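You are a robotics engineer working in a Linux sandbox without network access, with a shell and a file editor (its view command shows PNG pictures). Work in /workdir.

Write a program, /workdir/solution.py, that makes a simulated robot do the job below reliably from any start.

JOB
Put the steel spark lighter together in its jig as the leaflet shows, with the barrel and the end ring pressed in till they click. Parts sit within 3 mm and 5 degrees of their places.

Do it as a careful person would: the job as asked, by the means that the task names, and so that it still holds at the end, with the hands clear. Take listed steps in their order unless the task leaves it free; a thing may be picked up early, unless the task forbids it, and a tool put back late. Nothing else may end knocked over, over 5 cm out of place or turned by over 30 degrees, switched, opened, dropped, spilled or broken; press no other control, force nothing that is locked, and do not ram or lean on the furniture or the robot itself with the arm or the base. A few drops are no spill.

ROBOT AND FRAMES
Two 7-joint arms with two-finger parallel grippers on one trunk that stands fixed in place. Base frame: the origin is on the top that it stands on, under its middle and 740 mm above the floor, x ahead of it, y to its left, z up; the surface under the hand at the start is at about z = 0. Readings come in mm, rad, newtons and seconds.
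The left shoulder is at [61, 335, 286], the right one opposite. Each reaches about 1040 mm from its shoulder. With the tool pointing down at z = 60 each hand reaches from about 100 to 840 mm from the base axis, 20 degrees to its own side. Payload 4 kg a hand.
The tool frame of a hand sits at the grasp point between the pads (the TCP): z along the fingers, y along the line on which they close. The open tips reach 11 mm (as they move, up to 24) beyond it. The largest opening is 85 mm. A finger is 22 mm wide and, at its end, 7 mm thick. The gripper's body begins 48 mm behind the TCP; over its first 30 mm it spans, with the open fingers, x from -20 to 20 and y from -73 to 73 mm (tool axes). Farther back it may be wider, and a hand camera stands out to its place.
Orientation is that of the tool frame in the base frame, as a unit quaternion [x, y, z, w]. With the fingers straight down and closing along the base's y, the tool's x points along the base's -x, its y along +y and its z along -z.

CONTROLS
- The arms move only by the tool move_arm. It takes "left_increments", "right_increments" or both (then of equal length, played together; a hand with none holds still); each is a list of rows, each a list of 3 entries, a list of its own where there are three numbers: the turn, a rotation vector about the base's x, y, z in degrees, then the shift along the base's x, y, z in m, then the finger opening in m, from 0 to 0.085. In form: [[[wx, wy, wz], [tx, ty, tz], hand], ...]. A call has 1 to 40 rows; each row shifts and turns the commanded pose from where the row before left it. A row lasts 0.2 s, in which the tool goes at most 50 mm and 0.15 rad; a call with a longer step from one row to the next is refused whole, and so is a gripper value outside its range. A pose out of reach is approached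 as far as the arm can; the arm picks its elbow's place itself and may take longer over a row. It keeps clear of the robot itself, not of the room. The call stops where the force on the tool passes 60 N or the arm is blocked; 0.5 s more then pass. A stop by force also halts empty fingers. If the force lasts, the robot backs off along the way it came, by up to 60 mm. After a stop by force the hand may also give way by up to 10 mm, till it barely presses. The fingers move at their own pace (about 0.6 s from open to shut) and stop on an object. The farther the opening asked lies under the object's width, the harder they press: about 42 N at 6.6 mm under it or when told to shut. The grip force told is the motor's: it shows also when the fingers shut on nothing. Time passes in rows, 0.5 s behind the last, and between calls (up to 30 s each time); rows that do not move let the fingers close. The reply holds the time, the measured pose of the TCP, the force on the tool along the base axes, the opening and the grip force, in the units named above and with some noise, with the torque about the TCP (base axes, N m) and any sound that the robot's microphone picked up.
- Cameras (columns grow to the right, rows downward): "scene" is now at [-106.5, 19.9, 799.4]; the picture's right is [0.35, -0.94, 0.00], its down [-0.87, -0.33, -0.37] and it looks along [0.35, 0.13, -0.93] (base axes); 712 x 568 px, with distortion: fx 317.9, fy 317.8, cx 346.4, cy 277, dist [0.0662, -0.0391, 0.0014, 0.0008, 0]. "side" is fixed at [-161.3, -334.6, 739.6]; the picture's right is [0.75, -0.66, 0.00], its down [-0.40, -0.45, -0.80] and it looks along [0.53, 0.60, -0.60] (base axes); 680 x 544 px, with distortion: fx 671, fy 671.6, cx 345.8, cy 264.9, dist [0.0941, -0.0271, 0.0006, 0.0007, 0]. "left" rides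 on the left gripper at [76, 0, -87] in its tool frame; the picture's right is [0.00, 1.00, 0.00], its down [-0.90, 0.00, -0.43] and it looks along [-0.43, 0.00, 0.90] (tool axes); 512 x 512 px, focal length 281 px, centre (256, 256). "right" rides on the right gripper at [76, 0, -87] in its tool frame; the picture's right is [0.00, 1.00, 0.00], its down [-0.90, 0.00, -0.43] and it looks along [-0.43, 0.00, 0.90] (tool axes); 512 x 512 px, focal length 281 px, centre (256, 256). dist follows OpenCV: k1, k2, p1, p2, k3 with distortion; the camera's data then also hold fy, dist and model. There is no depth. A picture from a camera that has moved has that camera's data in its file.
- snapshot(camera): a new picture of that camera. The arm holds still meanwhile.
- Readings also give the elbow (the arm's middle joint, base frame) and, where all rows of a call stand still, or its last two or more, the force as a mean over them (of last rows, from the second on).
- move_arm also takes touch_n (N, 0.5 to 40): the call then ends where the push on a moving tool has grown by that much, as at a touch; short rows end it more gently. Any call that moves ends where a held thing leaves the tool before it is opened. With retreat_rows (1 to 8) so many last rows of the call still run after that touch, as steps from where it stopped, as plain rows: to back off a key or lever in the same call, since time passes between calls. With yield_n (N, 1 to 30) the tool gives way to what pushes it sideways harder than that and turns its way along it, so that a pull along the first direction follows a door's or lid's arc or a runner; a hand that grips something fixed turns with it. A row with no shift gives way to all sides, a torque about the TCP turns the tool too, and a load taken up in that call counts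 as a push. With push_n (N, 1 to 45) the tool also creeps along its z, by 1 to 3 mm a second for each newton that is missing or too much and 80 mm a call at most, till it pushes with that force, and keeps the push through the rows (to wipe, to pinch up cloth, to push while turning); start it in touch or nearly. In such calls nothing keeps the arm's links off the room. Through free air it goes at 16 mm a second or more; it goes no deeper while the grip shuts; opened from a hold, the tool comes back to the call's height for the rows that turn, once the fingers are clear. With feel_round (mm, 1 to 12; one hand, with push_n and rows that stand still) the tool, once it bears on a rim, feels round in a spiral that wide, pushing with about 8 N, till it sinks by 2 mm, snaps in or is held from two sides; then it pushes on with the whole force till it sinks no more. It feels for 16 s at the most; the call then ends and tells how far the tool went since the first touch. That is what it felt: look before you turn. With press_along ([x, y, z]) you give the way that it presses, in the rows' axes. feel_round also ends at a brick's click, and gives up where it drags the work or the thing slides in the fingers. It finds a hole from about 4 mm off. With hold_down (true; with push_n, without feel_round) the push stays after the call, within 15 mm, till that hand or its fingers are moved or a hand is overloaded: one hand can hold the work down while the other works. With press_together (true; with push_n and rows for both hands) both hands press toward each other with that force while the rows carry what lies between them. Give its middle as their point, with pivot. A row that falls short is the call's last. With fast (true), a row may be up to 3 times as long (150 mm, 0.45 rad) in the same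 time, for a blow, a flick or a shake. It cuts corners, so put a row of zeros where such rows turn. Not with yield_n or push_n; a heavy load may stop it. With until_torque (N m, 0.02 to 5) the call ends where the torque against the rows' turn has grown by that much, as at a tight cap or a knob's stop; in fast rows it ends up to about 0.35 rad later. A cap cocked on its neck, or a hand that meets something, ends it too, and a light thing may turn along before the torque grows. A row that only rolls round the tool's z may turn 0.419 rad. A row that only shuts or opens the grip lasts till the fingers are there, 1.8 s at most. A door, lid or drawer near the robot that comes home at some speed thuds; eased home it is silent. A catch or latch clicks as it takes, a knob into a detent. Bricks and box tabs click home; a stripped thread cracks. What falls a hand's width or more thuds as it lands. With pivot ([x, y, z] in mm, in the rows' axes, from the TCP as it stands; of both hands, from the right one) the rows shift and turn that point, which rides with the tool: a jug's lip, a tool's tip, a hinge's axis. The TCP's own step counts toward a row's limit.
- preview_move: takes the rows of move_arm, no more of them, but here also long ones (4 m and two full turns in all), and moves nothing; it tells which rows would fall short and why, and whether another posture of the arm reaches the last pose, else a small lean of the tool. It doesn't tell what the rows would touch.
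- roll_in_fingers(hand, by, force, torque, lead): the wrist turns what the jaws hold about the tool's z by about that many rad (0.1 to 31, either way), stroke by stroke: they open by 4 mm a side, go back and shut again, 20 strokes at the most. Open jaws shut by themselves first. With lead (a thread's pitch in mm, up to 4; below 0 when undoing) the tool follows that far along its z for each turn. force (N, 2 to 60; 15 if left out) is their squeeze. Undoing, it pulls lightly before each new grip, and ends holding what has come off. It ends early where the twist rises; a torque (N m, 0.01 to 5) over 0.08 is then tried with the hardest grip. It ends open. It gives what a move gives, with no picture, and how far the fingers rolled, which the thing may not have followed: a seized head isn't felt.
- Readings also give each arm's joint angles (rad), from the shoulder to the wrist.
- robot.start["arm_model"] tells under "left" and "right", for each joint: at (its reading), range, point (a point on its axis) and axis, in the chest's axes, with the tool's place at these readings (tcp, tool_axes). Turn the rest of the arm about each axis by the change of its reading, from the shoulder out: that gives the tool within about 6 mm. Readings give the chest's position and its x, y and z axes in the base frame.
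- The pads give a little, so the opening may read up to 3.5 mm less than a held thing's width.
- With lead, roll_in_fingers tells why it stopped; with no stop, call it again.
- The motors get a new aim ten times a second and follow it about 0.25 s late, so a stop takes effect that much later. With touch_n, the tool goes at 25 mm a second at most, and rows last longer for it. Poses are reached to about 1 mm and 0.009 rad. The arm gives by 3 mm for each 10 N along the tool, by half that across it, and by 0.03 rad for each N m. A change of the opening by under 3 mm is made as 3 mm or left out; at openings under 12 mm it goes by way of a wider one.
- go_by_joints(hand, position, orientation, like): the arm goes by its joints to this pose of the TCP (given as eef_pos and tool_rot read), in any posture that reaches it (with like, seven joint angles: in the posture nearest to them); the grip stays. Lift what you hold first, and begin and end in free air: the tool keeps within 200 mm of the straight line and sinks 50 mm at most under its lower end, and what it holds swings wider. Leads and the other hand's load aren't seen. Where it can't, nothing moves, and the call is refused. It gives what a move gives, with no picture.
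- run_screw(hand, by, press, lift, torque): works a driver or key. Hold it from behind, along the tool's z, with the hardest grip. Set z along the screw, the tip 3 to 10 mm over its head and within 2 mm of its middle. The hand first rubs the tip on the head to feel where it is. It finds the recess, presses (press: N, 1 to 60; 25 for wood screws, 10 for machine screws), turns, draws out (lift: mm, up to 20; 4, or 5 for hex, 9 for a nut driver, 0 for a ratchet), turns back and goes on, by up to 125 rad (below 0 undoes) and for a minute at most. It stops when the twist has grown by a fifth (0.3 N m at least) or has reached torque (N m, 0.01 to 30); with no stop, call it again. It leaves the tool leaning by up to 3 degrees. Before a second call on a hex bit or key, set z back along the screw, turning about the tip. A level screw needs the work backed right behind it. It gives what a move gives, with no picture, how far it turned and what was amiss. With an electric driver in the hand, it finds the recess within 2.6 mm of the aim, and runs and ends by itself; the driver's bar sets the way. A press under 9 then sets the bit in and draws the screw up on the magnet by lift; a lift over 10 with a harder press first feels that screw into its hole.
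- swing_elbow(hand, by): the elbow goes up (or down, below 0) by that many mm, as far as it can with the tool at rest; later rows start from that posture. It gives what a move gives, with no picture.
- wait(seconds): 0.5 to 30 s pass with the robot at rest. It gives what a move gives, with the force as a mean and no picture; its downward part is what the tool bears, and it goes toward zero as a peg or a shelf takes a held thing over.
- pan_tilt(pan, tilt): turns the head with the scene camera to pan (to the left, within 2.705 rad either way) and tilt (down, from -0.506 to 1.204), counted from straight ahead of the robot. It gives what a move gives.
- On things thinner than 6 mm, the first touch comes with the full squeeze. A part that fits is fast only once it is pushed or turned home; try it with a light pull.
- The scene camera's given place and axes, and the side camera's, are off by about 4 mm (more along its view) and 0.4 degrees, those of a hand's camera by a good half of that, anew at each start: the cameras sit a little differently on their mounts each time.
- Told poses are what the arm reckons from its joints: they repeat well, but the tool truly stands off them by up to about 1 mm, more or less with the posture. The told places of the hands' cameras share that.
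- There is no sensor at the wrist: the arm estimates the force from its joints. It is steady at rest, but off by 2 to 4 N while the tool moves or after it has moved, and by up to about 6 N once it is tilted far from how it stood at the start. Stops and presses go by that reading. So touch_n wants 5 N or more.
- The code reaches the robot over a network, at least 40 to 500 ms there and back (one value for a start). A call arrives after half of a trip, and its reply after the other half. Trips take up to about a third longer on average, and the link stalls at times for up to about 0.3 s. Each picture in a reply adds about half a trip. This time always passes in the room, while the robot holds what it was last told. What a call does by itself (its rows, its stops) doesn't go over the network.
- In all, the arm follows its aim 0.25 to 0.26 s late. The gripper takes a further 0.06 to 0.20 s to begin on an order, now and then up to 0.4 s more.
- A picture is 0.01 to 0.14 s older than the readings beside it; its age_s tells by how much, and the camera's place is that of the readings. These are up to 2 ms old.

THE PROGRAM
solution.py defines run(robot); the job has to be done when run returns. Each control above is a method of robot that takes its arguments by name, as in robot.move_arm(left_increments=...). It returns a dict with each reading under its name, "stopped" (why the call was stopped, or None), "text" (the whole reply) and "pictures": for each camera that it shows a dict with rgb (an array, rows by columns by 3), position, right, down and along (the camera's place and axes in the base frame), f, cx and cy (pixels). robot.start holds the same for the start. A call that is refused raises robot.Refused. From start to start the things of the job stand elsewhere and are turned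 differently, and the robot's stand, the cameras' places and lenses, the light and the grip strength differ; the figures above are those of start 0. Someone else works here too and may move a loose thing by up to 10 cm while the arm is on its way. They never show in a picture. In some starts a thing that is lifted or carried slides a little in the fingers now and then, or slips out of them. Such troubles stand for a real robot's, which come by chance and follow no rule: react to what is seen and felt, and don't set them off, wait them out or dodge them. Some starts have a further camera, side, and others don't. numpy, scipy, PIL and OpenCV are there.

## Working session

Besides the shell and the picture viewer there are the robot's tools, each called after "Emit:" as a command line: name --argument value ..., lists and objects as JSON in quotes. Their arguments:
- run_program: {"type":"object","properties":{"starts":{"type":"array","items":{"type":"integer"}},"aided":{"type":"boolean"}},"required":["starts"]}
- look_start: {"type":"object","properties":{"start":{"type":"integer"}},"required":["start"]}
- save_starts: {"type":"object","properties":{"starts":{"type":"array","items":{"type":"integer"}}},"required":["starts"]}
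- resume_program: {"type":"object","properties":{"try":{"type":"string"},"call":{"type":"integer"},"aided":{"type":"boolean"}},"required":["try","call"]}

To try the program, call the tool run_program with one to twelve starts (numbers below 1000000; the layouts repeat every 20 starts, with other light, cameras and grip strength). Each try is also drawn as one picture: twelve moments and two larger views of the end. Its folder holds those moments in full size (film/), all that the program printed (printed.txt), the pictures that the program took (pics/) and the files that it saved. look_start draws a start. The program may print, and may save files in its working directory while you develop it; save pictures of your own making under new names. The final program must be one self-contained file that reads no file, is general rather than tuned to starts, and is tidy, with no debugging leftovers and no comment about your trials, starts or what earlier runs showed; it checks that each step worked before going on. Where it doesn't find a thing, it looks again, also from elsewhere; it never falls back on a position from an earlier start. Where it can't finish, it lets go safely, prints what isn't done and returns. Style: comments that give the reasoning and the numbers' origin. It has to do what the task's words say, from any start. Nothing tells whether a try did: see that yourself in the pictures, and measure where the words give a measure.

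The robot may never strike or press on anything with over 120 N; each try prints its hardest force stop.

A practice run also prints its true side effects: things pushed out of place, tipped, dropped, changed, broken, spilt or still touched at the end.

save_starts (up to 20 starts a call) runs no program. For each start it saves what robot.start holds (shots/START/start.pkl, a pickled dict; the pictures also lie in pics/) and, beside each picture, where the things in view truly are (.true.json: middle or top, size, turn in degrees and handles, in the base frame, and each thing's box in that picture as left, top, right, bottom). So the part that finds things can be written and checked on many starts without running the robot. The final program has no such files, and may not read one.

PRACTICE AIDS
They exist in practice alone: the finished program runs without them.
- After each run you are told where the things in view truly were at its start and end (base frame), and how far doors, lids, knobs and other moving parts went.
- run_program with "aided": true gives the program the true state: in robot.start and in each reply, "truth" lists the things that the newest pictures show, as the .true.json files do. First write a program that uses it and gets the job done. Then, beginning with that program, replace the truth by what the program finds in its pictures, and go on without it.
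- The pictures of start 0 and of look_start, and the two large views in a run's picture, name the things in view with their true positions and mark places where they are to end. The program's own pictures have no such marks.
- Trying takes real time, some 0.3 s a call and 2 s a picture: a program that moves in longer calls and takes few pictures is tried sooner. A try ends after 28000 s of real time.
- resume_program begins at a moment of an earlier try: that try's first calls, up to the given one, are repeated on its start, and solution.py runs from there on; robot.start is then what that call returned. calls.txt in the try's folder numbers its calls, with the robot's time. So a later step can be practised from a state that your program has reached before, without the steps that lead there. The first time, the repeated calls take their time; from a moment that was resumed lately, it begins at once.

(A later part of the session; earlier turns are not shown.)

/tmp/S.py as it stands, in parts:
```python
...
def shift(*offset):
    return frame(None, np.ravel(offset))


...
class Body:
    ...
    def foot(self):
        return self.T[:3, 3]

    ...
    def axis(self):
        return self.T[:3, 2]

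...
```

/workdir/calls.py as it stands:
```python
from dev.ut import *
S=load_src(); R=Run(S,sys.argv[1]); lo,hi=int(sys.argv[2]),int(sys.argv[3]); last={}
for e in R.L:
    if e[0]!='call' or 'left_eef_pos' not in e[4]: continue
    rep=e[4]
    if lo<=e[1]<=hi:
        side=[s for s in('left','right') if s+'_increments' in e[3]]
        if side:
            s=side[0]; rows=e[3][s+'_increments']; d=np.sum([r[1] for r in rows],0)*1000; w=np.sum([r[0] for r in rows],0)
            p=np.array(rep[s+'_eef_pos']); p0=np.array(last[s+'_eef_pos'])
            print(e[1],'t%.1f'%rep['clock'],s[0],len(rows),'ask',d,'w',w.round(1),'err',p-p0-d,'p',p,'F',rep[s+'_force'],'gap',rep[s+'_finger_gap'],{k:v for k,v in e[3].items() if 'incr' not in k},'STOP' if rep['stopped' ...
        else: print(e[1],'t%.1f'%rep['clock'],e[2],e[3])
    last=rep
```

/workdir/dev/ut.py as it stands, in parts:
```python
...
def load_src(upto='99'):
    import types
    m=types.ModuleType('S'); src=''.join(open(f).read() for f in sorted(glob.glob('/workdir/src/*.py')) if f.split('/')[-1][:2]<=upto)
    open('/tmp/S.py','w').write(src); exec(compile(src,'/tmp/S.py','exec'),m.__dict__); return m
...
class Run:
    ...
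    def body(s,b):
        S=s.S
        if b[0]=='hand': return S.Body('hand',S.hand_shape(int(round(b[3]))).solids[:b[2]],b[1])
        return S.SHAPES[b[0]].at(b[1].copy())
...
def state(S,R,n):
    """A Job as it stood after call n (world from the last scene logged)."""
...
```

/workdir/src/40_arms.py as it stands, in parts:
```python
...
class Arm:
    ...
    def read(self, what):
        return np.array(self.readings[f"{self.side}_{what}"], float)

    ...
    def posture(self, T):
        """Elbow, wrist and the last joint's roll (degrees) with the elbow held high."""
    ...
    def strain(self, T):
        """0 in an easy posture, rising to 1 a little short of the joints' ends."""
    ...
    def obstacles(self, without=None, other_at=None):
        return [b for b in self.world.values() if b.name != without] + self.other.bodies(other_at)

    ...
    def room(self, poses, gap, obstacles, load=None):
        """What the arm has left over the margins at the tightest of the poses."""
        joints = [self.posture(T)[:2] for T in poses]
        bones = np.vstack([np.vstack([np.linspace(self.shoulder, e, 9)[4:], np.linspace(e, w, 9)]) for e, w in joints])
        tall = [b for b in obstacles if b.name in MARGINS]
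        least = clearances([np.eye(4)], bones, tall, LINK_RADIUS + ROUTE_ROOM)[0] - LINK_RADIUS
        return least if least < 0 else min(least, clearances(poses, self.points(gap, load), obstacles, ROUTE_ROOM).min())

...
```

```bash
cd /workdir && ls runs/017_start70 && tail -5 runs/017_start70/printed.txt && tail -12 runs/017_start70/calls.txt | cut -c1-200; python calls.py 017_start63 213 246 | cut -c1-190
```

```text
calls.txt
film
film.png
pics
printed.txt
solution.py
#217 t498  set down left [True] F [-0.1  0.7 -0.1]
#222 t511 inspect plunger right [280.  23.  17.] tilt 92 e[-1.6 -0.2  0.5]/92
#228 t533  pick right cost 8.6 lean 37 pitch 55 gap 10.8
#247 t563  gate ('barrel', 142) False h 133.9 F [-1.8 -0.5  0. ] looks 3
#257 t577  gate ('barrel', 142) False h 134.1 F [-1.5 -0.8  0.1] looks 2
248 565.3 s move_arm
249 565.4 s snapshot
250 565.5 s snapshot
251 567.9 s move_arm
252 568.0 s snapshot
253 568.1 s snapshot
254 570.9 s move_arm
255 572.5 s move_arm
256 574.7 s move_arm
257 576.9 s move_arm
258 579.2 s move_arm
259 579.7 s snapshot
213 t577.8 l 7 ask [ 0.  0. 20.] w [-0.  0.  0.] err [ 0.7 -0.1 -0.1] p [ 440.8 -172.8   90.4] F [-0.9, 0.4, 0.1] gap 10.7 {} 
214 t582.6 l 19 ask [-73.83 191.57 156.35] w [0.1 0.1 0.3] err [-0.97  0.63 -0.35] p [366.   19.4 246.4] F [-0.6, 0.0, 2.2] gap 10.7 {} 
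215 t597.6 r 37 ask [ -58.8   572.04 -121.33] w [-71.  -27.6 148.5] err [ 0.7   0.56 -0.97] p [281.9  43.2 213. ] F [-0.3, -0.4, 2.3] gap 85.3 {} 
216 t600.2 swing_elbow {'hand': 'right', 'by': 46.975790087009045}
219 t621.1 l 6 ask [ -0.97   0.28 -12.05] w [-0.8 -1.5  0.1] err [ 0.07 -0.28  0.25] p [364.7  18.9 234.2] F [-0.5, -0.9, 2.0] gap 10.7 {'touch_n': 6} 
222 t625.4 l 7 ask [-0.2   0.31 -6.33] w [-0.1 -0.2 -0. ] err [0.3  0.59 0.63] p [364.8  19.8 228.5] F [-0.6, -1.0, 0.8] gap 10.7 {'touch_n': 6} 
223 t627.3 l 5 ask [ 0.02 -0.06 -0.06] w [ 0.  -0.1  0. ] err [ 0.08 -0.14 -0.24] p [364.9  19.6 228.2] F [-1.5, -1.2, 0.9] gap 10.7 {} 
224 t629.8 l 8 ask [-0.01 -0.01 -5.49] w [ 0.  0. -0.] err [ 0.31 -0.09  1.59] p [365.2  19.5 224.3] F [-2.5, -1.3, 4.7] gap 10.7 {'touch_n': 6} 
225 t631.9 l 6 ask [-0.08  0.01 -7.89] w [ 0.1  0.1 -0. ] err [-0.52  0.29  4.19] p [364.6  19.8 220.6] F [-1.7, -0.6, 2.5] gap 10.7 {'touch_n': 6} STOP
226 t634.1 l 7 ask [ 0.26 -0.24 13.16] w [0. 0. 0.] err [-0.06 -0.06  0.24] p [364.8  19.5 234. ] F [-0.3, -0.7, 0.0] gap 10.7 {'touch_n': 7} 
229 t638.1 l 5 ask [ 0.26 -0.27 -3.68] w [ 0.2  0.2 -0. ] err [ 0.44  0.27 -0.22] p [365.5  19.5 230.1] F [-1.0, -0.4, 0.0] gap 10.7 {'touch_n': 6} 
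230 t639.9 l 5 ask [-0.1  -0.06  0.01] w [-0. -0. -0.] err [0.2  0.06 0.19] p [365.6  19.5 230.3] F [-1.9, -0.6, 0.4] gap 10.7 {} 
231 t641.8 l 5 ask [-0.12 -0.06 -0.04] w [-0. -0. -0.] err [0.22 0.16 0.04] p [365.7  19.6 230.3] F [-0.9, 0.2, -0.2] gap 10.7 {} 
232 t643.7 l 5 ask [-0.15 -0.08 -0.04] w [-0. -0. -0.] err [ 0.05 -0.72 -0.06] p [365.6  18.8 230.2] F [-0.6, 0.8, 0.3] gap 10.7 {} 
233 t646.2 l 8 ask [-0.12  0.12 -5.52] w [-0. -0.  0.] err [-0.08  0.08 -0.08] p [365.4  19.  224.6] F [-0.5, -0.6, 0.7] gap 10.7 {'touch_n': 6} 
234 t648.6 l 6 ask [-0.07  0.07 -7.49] w [-0. -0. -0.] err [-0.03 -0.07  3.29] p [365.3  19.  220.4] F [-0.1, -0.7, 2.1] gap 10.7 {'touch_n': 6} STOP
235 t651.0 l 8 ask [ 0.    0.   28.24] w [0. 0. 0.] err [-0.4   0.4  -0.54] p [364.9  19.4 248.1] F [-1.2, -0.7, 0.7] gap 10.7 {} 
238 t655.4 l 8 ask [ 0.  0. 50.] w [-0.  0.  0.] err [ 0.3 -0.6  0.8] p [365.2  18.8 298.9] F [-0.3, -0.5, 0.7] gap 10.7 {} 
239 t658.3 r 10 ask [ 0.  0. 80.] w [0. 0. 0.] err [0.2 0.1 0.4] p [282.   43.3 293.2] F [-1.4, 0.9, 0.8] gap 85.3 {} 
240 t665.2 l 1 ask [0. 0. 0.] w [0. 0. 0.] err [0.1 0.  0. ] p [365.3  18.8 298.6] F [-0.3, -0.5, 0.7] gap 10.7 {} 
241 t666.2 r 1 ask [0. 0. 0.] w [0. 0. 0.] err [ 0.   0.  -0.1] p [282.   43.2 292.8] F [-1.4, 0.8, 0.8] gap 85.3 {} 
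242 t673.1 l 1 ask [0. 0. 0.] w [-0.  0.  0.] err [ 0.  -0.1  0. ] p [365.3  18.8 298.6] F [-0.3, -0.4, 0.8] gap 10.7 {} 
243 t674.2 r 1 ask [0. 0. 0.] w [ 0.  0. -0.] err [ 0.   0.  -0.1] p [282.   43.2 292.8] F [-1.3, 0.9, 0.8] gap 85.3 {} 
244 t681.7 l 1 ask [0. 0. 0.] w [-0.  0.  0.] err [ 0.1 -0.1  0.1] p [365.3  18.8 298.6] F [-0.4, -0.4, 0.9] gap 10.7 {} 
245 t682.8 r 1 ask [0. 0. 0.] w [ 0.  0. -0.] err [ 0.   0.  -0.1] p [282.   43.2 292.8] F [-1.3, 0.9, 0.8] gap 85.3 {} 
246 t689.7 l 1 ask [0. 0. 0.] w [-0.  0.  0.] err [ 0.  -0.1  0. ] p [365.3  18.8 298.6] F [-0.4, -0.4, 0.9] gap 10.7 {} 
```

View /workdir/runs/017_start63/film.png

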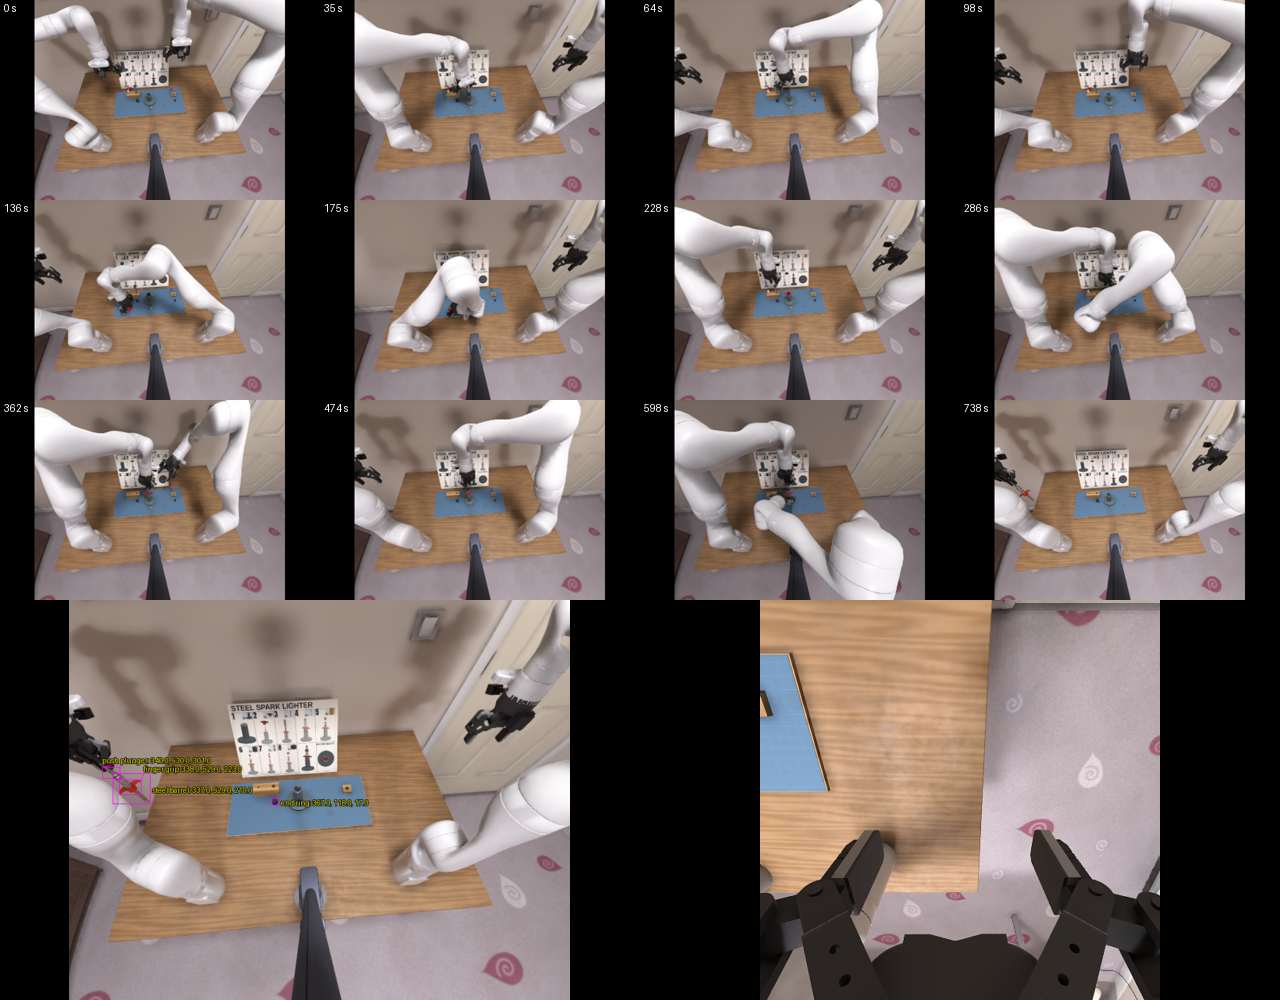

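```bash
cd /workdir && SZ=440 HALF=30 COLS=4 python sc.py 017_start63 sight 214 240; cp a.png b.png; python - <<'EOF'
from dev.ut import *
S=load_src()
for d,lo,hi in(('017_start63',214,240),('012_start31',180,215),('017_start67',655,673)):
  R=Run(S,d)
  for e in R.L:
    if e[0]=='scene' and e[1]=='sight' and lo<=e[2]<=hi and e[5] and e[5][0][0]=='plunger':
        W={b[0]:R.body(b) for b in e[4]}; h=R.body(e[5][0]); t=e[6]
        print(d,e[2],'h %.1f'%(h.foot[2]-W['barrel'].foot[2]),'off',(h.foot-W['barrel'].top)[:2],'axis',np.degrees(h.axis[:2]),'bar',np.degrees(W['barrel'].axis[:2]),'true',{k:(t[k]['centre'],t[k]['tilt']) for k in('plunger','barrel','slug') if k in t}, h.middle)
EOF
```

```text
017_start63 218 h 161.3 off [-1.02  0.49] axis [ 1.4  -0.92] bar [ 0.03 -0.01] true {'plunger': ([365.0, 19.0, 213.0], 0), 'barrel': ([366.0, 19.0, 96.0], 0), 'slug': ([365.0, 20.0, 140.0], 0)} [364.94  20.06 213.5 ]
017_start63 221 h 149.4 off [-0.47 -0.29] axis [ 0.3  -0.36] bar [-0.06 -0.1 ] true {'plunger': ([365.0, 19.0, 201.0], 1), 'barrel': ([366.0, 19.0, 96.0], 0), 'slug': ([365.0, 20.0, 140.0], 0)} [364.8   19.75 201.63]
017_start63 228 h 147.4 off [-0.05 -0.14] axis [-0.25  0.35] bar [-0.29  0.03] true {'plunger': ([365.0, 19.0, 201.0], 2), 'barrel': ([366.0, 20.0, 109.0], 0), 'slug': ([365.0, 20.0, 153.0], 0)} [365.51  19.86 200.87]
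017_start63 237 h 164.4 off [-3.11  0.51] axis [-0.13  0.43] bar [ 0.16 -0.2 ] true {'plunger': ([365.0, 19.0, 215.0], 2), 'barrel': ([365.0, 20.0, 124.0], 0), 'slug': ([365.0, 20.0, 168.0], 0)} [365.75  19.21 215.11]
012_start31 196 h 158.4 off [-0.45 -0.9 ] axis [-0.07  0.79] bar [-0.15 -0.18] true {'plunger': ([364.0, 19.0, 211.0], 0), 'barrel': ([365.0, 20.0, 96.0], 0), 'slug': ([365.0, 20.0, 140.0], 0)} [363.5   20.02 208.94]
012_start31 200 h 149.1 off [ 0.05 -0.51] axis [-0.07 -0.3 ] bar [-0.38 -0.16] true {'plunger': ([364.0, 20.0, 201.0], 1), 'barrel': ([365.0, 20.0, 96.0], 0), 'slug': ([365.0, 20.0, 140.0], 0)} [363.68  19.98 199.44]
017_start67 658 h 159.4 off [ 0.65 -2.11] axis [0.75 3.24] bar [-0.06 -0.12] true {'plunger': ([266.0, 119.0, 211.0], 3), 'barrel': ([266.0, 120.0, 96.0], 0), 'slug': ([265.0, 120.0, 140.0], 0)} [266.87 119.54 211.58]
017_start67 661 h 148.8 off [-0.77 -0.04] axis [-0.1  -0.07] bar [0.18 0.06] true {'plunger': ([265.0, 120.0, 201.0], 0), 'barrel': ([266.0, 120.0, 96.0], 0), 'slug': ([265.0, 120.0, 140.0], 0)} [265.38 119.87 201.23]
```

View /workdir/b.png

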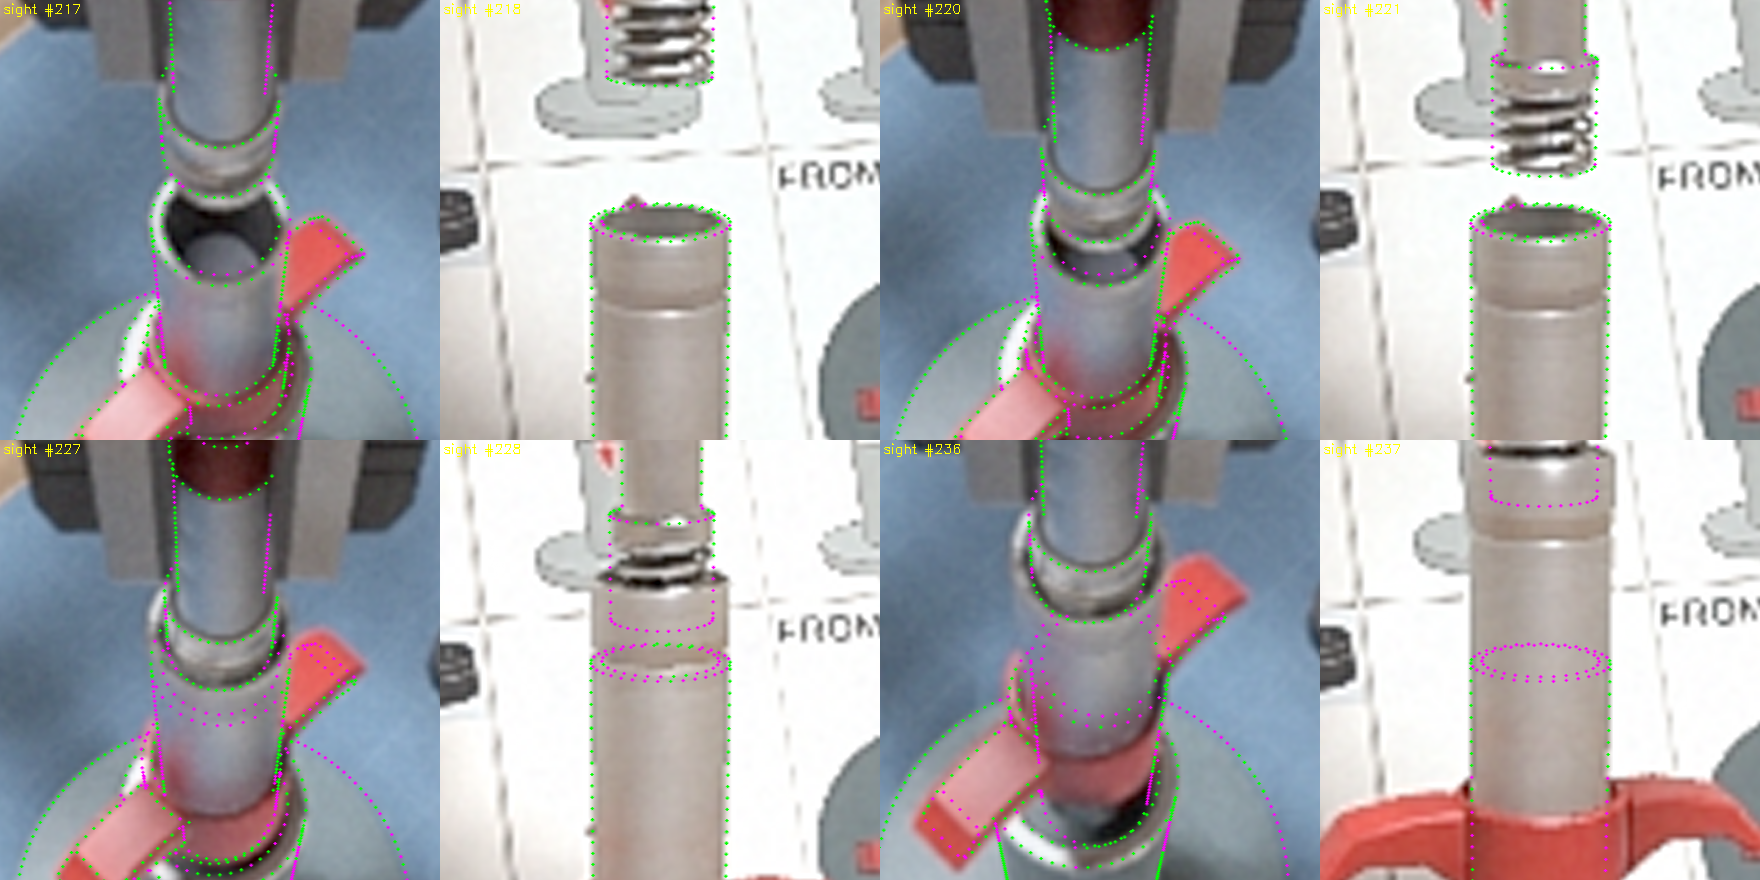

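```bash
cd /workdir && python calls.py 012_start31 200 210 | cut -c1-170; echo; python calls.py 017_start67 661 672 | cut -c1-170; python - <<'EOF'
import pickle
L=pickle.load(open('runs/017_start63/log.pkl','rb'))
for e in L:
    if e[0]=='call' and e[1] in (224,225,234): print(e[4]['text'][:900]); print('--')
EOF
grep -v '^#' runs/017_start67/printed.txt | head; grep -E 'inspect|pick|set down|gate|sight' runs/017_start67/printed.txt | head -48 | cut -c1-130
```

```text
201 t444.6 l 7 ask [ 0.01  0.43 -6.02] w [-0.4  0.3 -0. ] err [0.49 0.47 0.22] p [365.2  19.9 228.9] F [-0.7, -0.4, 0.7] gap 10.6 {'touch_n': 6} 
202 t446.9 l 8 ask [-0.12 -0.02 -5.58] w [ 0. -0.  0.] err [-0.18  0.02  0.38] p [364.9  19.9 223.7] F [-1.6, 0.2, 3.9] gap 10.6 {'touch_n': 6} 
203 t448.9 l 6 ask [-0.04 -0.02 -7.16] w [ 0. -0.  0.] err [ 0.54 -0.48  2.96] p [365.4  19.4 219.5] F [-2.9, 1.5, 8.8] gap 10.6 {'touch_n': 7} 
204 t452.2 l 13 ask [ -0.67   0.44 -11.42] w [ 0. -0.  0.] err [ 0.17 -0.64  0.32] p [364.9  19.2 208.4] F [-0.8, 0.1, 8.7] gap 10.6 {'touch_n': 7} 
205 t454.2 l 3 ask [0. 0. 0.] w [0. 0. 0.] err [0. 0. 0.] p [364.9  19.2 208.4] F [-0.8, -0.6, 1.5] gap 22.8 {} 
206 t456.7 l 9 ask [ 0.    0.   45.16] w [ 0. -0.  0.] err [-1.3   0.9  -3.36] p [363.6  20.1 250.2] F [-0.8, -0.1, 0.6] gap 22.8 {} 
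209 t462.4 r 16 ask [ -88.08 -440.19  112.27] w [-27.7 -41.8  54. ] err [ 0.18 -0.61 -0.17] p [ 340.1 -530.7  334.8] F [-0.9, -1.7, -0.4] gap 84.7 {} 
210 t467.4 l 18 ask [-145.72  -40.25 -150.87] w [ -0.5   0.  -54.8] err [ 0.22 -0.75 -0.63] p [218.1 -21.   98.7] F [-2.0, -1.0, -0.2] gap 85.1 {} 

662 t1882.7 l 6 ask [ 0.42 -0.05 -5.59] w [-0.1  0.2  0. ] err [-0.12 -0.05 -0.41] p [270.6 139.9 221.3] F [-1.4, -0.5, -2.5] gap 10.8 {'touch_n': 6} 
663 t1884.4 l 5 ask [0.14 0.05 0.16] w [-0.  0. -0.] err [ 0.76 -0.25  0.14] p [271.5 139.7 221.6] F [-1.0, -0.6, -1.2] gap 10.8 {} 
664 t1886.1 l 5 ask [-0.08  0.1   0.09] w [-0.  0.  0.] err [ 0.08 -0.   -0.19] p [271.5 139.8 221.5] F [-1.0, -0.7, -1.6] gap 10.8 {} 
665 t1887.9 l 5 ask [-0.08  0.08  0.11] w [-0.  0.  0.] err [ 0.28 -0.08 -0.31] p [271.7 139.8 221.3] F [-0.1, -0.9, -2.0] gap 10.8 {} 
666 t1890.2 l 8 ask [-0.13  0.08 -5.34] w [-0.  0. -0.] err [-0.07  0.82  1.74] p [271.5 140.7 217.7] F [0.3, -1.0, 2.8] gap 10.8 {'touch_n': 6} 
667 t1892.2 l 6 ask [-0.08 -0.15 -7.81] w [0. 0. 0.] err [ 0.38 -0.15  1.21] p [271.8 140.4 211.1] F [-0.6, -0.3, 7.3] gap 10.8 {'touch_n': 6} 
668 t1894.9 l 10 ask [-0.64 -0.29 -8.15] w [ 0.1 -0.   0. ] err [-0.26  0.19 -0.05] p [270.9 140.3 202.9] F [0.1, 0.6, 7.1] gap 10.8 {'touch_n': 6} 
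669 t1896.9 l 3 ask [0. 0. 0.] w [0. 0. 0.] err [-0.2  0.2 -0.1] p [270.7 140.5 202.8] F [-1.0, -0.1, -1.6] gap 22.7 {} 
670 t1899.6 l 10 ask [ 0.    0.   55.78] w [ 0. -0. -0.] err [ 0.1  -0.1  -2.58] p [270.8 140.4 256. ] F [0.2, -0.5, -3.7] gap 22.7 {} 
clock: 629.8
left_eef_pos: [365.2, 19.5, 224.3]
left_tool_rot: [0.924, -0.382, 0.019, 0.002]
left_force: [-2.5, -1.3, 4.7]
left_wrist_torque: [0.26, -0.32, 0.05]
left_finger_gap: 10.7
left_finger_force: 35.7
left_joint angles: [1.127, 0.368, 0.452, 1.714, -0.173, 1.061, 0.159]
left_elbow: [131.1, 193.0, 676.9]
right_eef_pos: [281.8, 43.2, 212.9]
right_tool_rot: [0.121, 0.917, -0.05, 0.378]
right_force: [0.8, 1.5, 1.8]
right_wrist_torque: [-0.06, 0.22, -0.52]
right_finger_gap: 85.3
right_finger_force: 0.1
right_joint angles: [-1.422, -0.531, -2.81, 1.827, 0.723, 1.047, 1.007]
right_elbow: [11.0, -121.1, 648.0]
left joints allow a turn about the tool's z of: [4.189, -3.316]
chest position: [0.0, 0.0, 285.8]
chest axes: [[1.0, 0.0, 0.0001], [0.0, 1.0, 0.0], [-0.0001, 0.0, 1.0]]
head pan, tilt: [-0.084, 1.031]
--
clock: 631.9
left_eef_pos: [364.6, 19.8, 220.6]
left_tool_rot: [0.924, -0.382, 0.017, 0.001]
left_force: [-1.7, -0.6, 2.5]
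left_wrist_torque: [0.26, -0.14, 0.07]
left_finger_gap: 10.7
left_finger_force: 35.6
left_joint angles: [1.126, 0.374, 0.449, 1.719, -0.173, 1.056, 0.159]
left_elbow: [133.1, 192.0, 676.0]
right_eef_pos: [281.8, 43.2, 212.8]
right_tool_rot: [0.121, 0.917, -0.05, 0.378]
right_force: [0.9, 1.5, 1.8]
right_wrist_torque: [-0.06, 0.22, -0.51]
right_finger_gap: 85.3
right_finger_force: 0.0
right_joint angles: [-1.422, -0.531, -2.81, 1.827, 0.723, 1.047, 1.007]
right_elbow: [11.0, -121.1, 648.0]
left joints allow a turn about the tool's z of: [4.189, -3.491]
chest position: [0.0, 0.0, 285.8]
chest axes: [[1.0, 0.0, 0.0], [0.0, 1.0, 0.0], [0.0, 0.0, 1.0]]
head pan, tilt: [-0.084, 1.031]
stopped in row 6 (left hand): the force on the tool changed by as much as was asked; the 
--
clock: 648.6
left_eef_pos: [365.3, 19.0, 220.4]
left_tool_rot: [0.924, -0.382, 0.016, 0.001]
left_force: [-0.1, -0.7, 2.1]
left_wrist_torque: [0.1, -0.03, 0.07]
left_finger_gap: 10.7
left_finger_force: 35.6
left_joint angles: [1.117, 0.377, 0.438, 1.712, -0.169, 1.061, 0.155]
left_elbow: [134.0, 190.9, 676.0]
right_eef_pos: [281.8, 43.2, 212.8]
right_tool_rot: [0.121, 0.917, -0.05, 0.378]
right_force: [0.8, 1.6, 1.8]
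right_wrist_torque: [-0.09, 0.21, -0.52]
right_finger_gap: 85.3
right_finger_force: 0.0
right_joint angles: [-1.422, -0.531, -2.81, 1.827, 0.723, 1.047, 1.007]
right_elbow: [11.0, -121.1, 648.0]
left joints allow a turn about the tool's z of: [4.189, -3.491]
chest position: [0.0, 0.0, 285.8]
chest axes: [[1.0, 0.0, 0.0], [0.0, 1.0, 0.0], [0.0, 0.0, 1.0]]
head pan, tilt: [-0.084, 1.031]
stopped in row 6 (left hand): the force on the tool changed by as much as was asked; the c
--
   #194 t=466 ['stopped in row 7 (right hand): the held thing left the tool; the commanded pose is now the measured one']
Setback with the plunger: the plunger slipped out of the fingers.
Setback with the plunger: no grasp reaches the plunger.
   #348 t=936 ['stopped in row 7 (right hand): the held thing left the tool; the commanded pose is now the measured one']
Setback with the plunger: the plunger slipped out of the fingers.
Setback with the plunger: no grasp reaches the plunger.
   #472 t=1300 ['stopped in row 11 (left hand): the held thing left the tool; the commanded pose is now the measured one']
Setback with the plunger: on its way the arm was stopped in row 11 (left hand): the held thing left the tool; the commanded pose is now the measured one.
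   #526 t=1459 ['stopped in row 6 (right hand): the held thing left the tool; the commanded pose is now the measured one']
Setback with the plunger: on its way the arm was stopped in row 6 (right hand): the held thing left the tool; the commanded pose is now the measured one.
#35 t102 inspect grip left [253. 335.  23.] tilt 0 e[1.7 0.3 0. ]/0
#42 t124  pick right cost 2.3 lean 0 pitch 0 gap 24.1
#51 t144  gate ('jig', 92) True h 87.0 F [ 0.8  2.  -0.1] looks 1
#55 t148  sight grip h 86.5 off [ 0.41 -0.34] tilt 0.3 wing -0.1 sup [0.64 0.54] e[-1.2  0.9  0.4]/0
#60 t162 inspect barrel left [318. 218.  83.] tilt 0 e[1.1 0.1 0.7]/0
#66 t177  pick left cost 0.1 lean 0 pitch 0 gap 18.4
#81 t211  gate ('grip', 5) True h -70.6 F [0.3 0.5 3.4] looks 1
#85 t215  sight barrel h -69.8 off [0.   0.15] tilt 0.2 wing -0.7 sup [0.65 0.59 0.64] e[ 0.9 -0.8  1.5]/0
#93 t231  sight barrel h -71.1 off [-0.1   0.24] tilt 0.3 wing -0.5 sup [0.65 0.59 0.63] e[-0.1  0.3  1.3]/0
#98 t243 inspect electrode left [319. 278.  54.] tilt 0 e[ 1.4  0.4 -0. ]/1
#104 t257  pick left cost 1.6 lean 0 pitch 0 gap 14.0
#119 t286  gate ('barrel', 66) True h 64.3 F [ 1.1 -0.9  1.1] looks 2
#130 t312 inspect crystal right [161.  47.  20.] tilt 0 e[-0.5 -0.   0.1]/0
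#136 t325  pick right cost 1.0 lean 10 pitch 10 gap 14.0
#150 t368  gate ('barrel', 142) True h 136.8 F [ 1.  -0.5  1.4] looks 2
#159 t388 inspect slug right [356.   9.  19.] tilt 0 e[-0.5 -0.2  0.6]/0
#165 t402  pick right cost 0.6 lean 0 pitch 0 gap 13.7
#178 t423  gate ('barrel', 142) True h 136.4 F [-0.1 -0.6  0.3] looks 2
#188 t446 inspect plunger right [400. 116.  15.] tilt 71 e[-1.7  0.4  0.2]/70
#209 t511 inspect plunger right [401. 116.  15.] tilt 70 e[-1.5  0.  -0.2]/70
#215 t532  pick right cost 4.6 lean 10 pitch 80 gap 10.8
#220 t548  set down right [True] F [ 1.1 -0.8  0.1]
#225 t562 inspect plunger left [222. 268.  17.] tilt 92 e[ 1.9 -0.6  0.4]/92
#232 t603  pick right cost 3.8 lean 2 pitch 90 gap 10.8
#237 t617  set down right [True] F [ 1.1 -1.5 -1.9]
#243 t632 inspect plunger left [221. 269.  17.] tilt 91 e[1.8 0.  0.3]/92
#250 t654  pick right cost 4.1 lean 1 pitch 90 gap 10.8
#255 t668  set down right [True] F [ 1.9  0.2 -0.2]
#261 t683 inspect plunger left [221. 271.  17.] tilt 91 e[ 2.  -0.5  0.4]/92
#268 t705  pick right cost 4.4 lean 1 pitch 90 gap 10.8
#273 t717  set down right [True] F [ 0.3 -1.2 -0.6]
#287 t760 inspect plunger left [222. 270.  17.] tilt 92 e[ 1.6  0.2 -0.9]/92
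#294 t783  pick right cost 4.9 lean 2 pitch 90 gap 10.8
#299 t795  set down right [True] F [ 1.5 -2.  -0.3]
#305 t811 inspect plunger left [221. 270.  17.] tilt 92 e[1.6 0.4 0.2]/92
#312 t833  pick right cost 5.3 lean 2 pitch 90 gap 10.8
#317 t846  set down right [True] F [ 1.4 -0.6 -0.3]
#323 t862 inspect plunger left [221. 270.  17.] tilt 91 e[1.9 0.5 0.4]/92
#330 t884  pick right cost 5.6 lean 1 pitch 90 gap 10.8
#335 t897  set down right [True] F [ 1.1  0.7 -0.5]
#341 t913 inspect plunger left [221. 269.  17.] tilt 92 e[ 2.1 -0.6  0.3]/92
#362 t979 inspect plunger right [218. 269.  18.] tilt 93 e[-0.3  0.3 -0.4]/92
#368 t1005  pick right cost 6.3 lean 3 pitch 90 gap 10.8
#373 t1018  set down right [True] F [ 1.2 -2.1  0.8]
#379 t1033 inspect plunger left [221. 270.  17.] tilt 92 e[ 2.  -0.1  0.2]/92
#386 t1056  pick right cost 6.7 lean 12 pitch 80 gap 10.8
#392 t1077  set down right [True] F [ 1.2 -0.5 -0.6]
#396 t1083 inspect plunger right [184.  19.  17.] tilt 92 e[-1.3 -0.3 -1.3]/92
```

```bash
cd /workdir && cat > t11.py <<'EOF'
from dev.ut import *
S=load_src()
for d in ('017_start63','017_start67'):
    R=Run(S,d); last=None
    for e in R.L:
        if e[0]=='call' and e[4].get('truth'):
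            t={o['name'].split()[-1]:o for o in e[4]['truth']}
            if 'grip' in t and 'barrel' in t and t['grip']['centre'][2]>100:
                k=(t['grip']['yaw'],t['barrel']['yaw'],t.get('ring',{}).get('yaw') if t.get('ring',{'centre':[0,0,0]})['centre'][2]>150 else None)
                if k!=last and e[1]>100: print(d[-2:],e[1],k,end=' | ')
                last=k
    print()
R=Run(S,'017_start61'); J=state(S,R,111); a=J.arms[1]; print(a.read('elbow'),a.posture(a.T)[0],a.other.T[:3,3],a.other.read('elbow')); why(S,a,a.home)
for z in S.LIFTS:
    T=S.shift(0,0,z)@a.T; print(z,'%.2f'%a.strain(T),{b.name:round(float(a.room([T],85,[b])),1) for b in a.obstacles() if a.room([T],85,[b])<11})
EOF
OMP_NUM_THREADS=1 python t11.py
```

```text
63 109 (89.0, -105.0, None) | 63 136 (90.0, -104.0, None) | 63 167 (89.0, -105.0, None) | 63 246 (90.0, -105.0, None) | 63 254 (135.0, -60.0, None) | 
67 110 (-92.0, -120.0, None) | 67 117 (-85.0, -113.0, None) | 67 684 (-85.0, -113.0, 9.0) | 67 702 (-85.0, -113.0, 10.0) | 67 710 (-85.0, -113.0, 9.0) | 
[175.1 -92.1 613.1] [ 65.67 -93.96 634.56] [366.8  19.3 220.8] [131.1 173.9 669.9]
start [280.3  42.9 168.1] z [ 0.68 -0.19 -0.71] goal [ 340. -530.  335.] z [ 0.  0. -1.] spin 165 roll -42 joint -31 -> -36
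None strain 0.46 at 19/44 span 307 bend 49 roll -20 tw 31 {'hand': -30.9}
335.0 strain 0.00 at 0/43 span 508 bend 82 roll -64 tw 44 {'link': 5.6, 'hand': -19.4}
355.0 strain 0.00 at 0/43 span 519 bend 85 roll -66 tw 43 {'link': 0.0, 'hand': -15.2}
375.0 strain 0.00 at 0/43 span 530 bend 87 roll -68 tw 43 {'link': 3.8, 'hand': -15.2}
395.0 strain 0.00 at 0/43 span 542 bend 90 roll -71 tw 43 {'link': -6.1, 'hand': -15.3}
415.0 strain 0.00 at 0/43 span 554 bend 93 roll -73 tw 43 {'link': -13.7, 'hand': -15.3}
0 0.00 {}
25 0.00 {}
50 0.00 {}
80 0.00 {'hand': 6.9}
120 0.00 {'hand': 6.8}
170 0.00 {'link': 4.7}
230 0.00 {'link': -7.4}
300 0.12 {'link': -19.6}
```

```bash
cd /workdir && python calls.py 017_start67 104 121 | cut -c1-170; SZ=440 HALF=75 COLS=4 python sc.py 017_start67 sight 105 120
```

```text
104 t257.4 l 13 ask [ 0.  0. 60.] w [ 0. -0.  0.] err [ 0.2 -0.3 -0. ] p [319.8 277.9 175.2] F [0.5, -0.3, 0.0] gap 14.0 {} 
105 t261.1 l 13 ask [ -53.34 -159.12  117.47] w [ -0.3   0.1 -29.7] err [-0.56  0.42 -0.07] p [265.9 119.2 292.6] F [0.8, 0.1, 1.1] gap 13.7 {} 
106 t265.7 r 18 ask [  15.58  559.86 -109.95] w [ 20.   43.6 -40.5] err [ 0.32 -0.36 -0.45] p [355.4  29.5 225.3] F [-0.9, 1.3, 1.1] gap 85.3 {} 
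109 t269.2 l 6 ask [ -0.58  -0.02 -11.81] w [-2.8 -3.1 -0.1] err [ 0.18  0.22 -0.19] p [265.4 119.4 280.6] F [0.9, -0.7, 1.3] gap 13.7 {'touch_n': 6} 
110 t274.7 l 23 ask [  0.05  -0.09 -76.96] w [-0.  -0.1 -0.1] err [ 0.05 -0.01  4.06] p [265.5 119.3 207.7] F [0.2, -0.5, 0.8] gap 13.7 {'touch_n': 7} STOP
113 t277.9 l 8 ask [ 0.91 -0.77 -9.29] w [0.1 0.  0. ] err [-0.71  0.57  9.29] p [265.7 119.1 207.7] F [-0.2, -0.1, 1.2] gap 13.7 {'touch_n': 6} STOP
114 t279.7 l 5 ask [ 0.71 -0.57 -9.29] w [0. 0. 0.] err [-0.31  0.37  0.19] p [266.1 118.9 198.6] F [0.8, -0.4, 1.4] gap 13.7 {} 
115 t281.4 l 5 ask [ 0.08 -0.09 -0.05] w [ 0. -0.  0.] err [-0.18 -0.61 -0.25] p [266.  118.2 198.3] F [1.6, -0.2, 1.2] gap 13.7 {} 
116 t283.2 l 5 ask [0.1  0.08 0.03] w [ 0.  0. -0.] err [ 0.4   0.22 -0.03] p [266.5 118.5 198.3] F [0.8, -0.6, 1.1] gap 13.7 {} 
117 t285.6 l 8 ask [-0.02  0.01 -4.97] w [0. 0. 0.] err [-0.08 -0.01  0.47] p [266.4 118.5 193.8] F [1.1, -0.9, 1.1] gap 13.7 {'touch_n': 6} 
120 t289.0 l 3 ask [0. 0. 0.] w [0. 0. 0.] err [0. 0. 0.] p [266.4 118.5 193.8] F [1.3, 0.0, 0.7] gap 25.6 {} 
121 t291.3 l 8 ask [ 0.    0.   35.67] w [0. 0. 0.] err [ 0.   -0.3  -0.77] p [266.4 118.2 228.7] F [1.0, -0.9, -1.6] gap 25.6 {} 
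```

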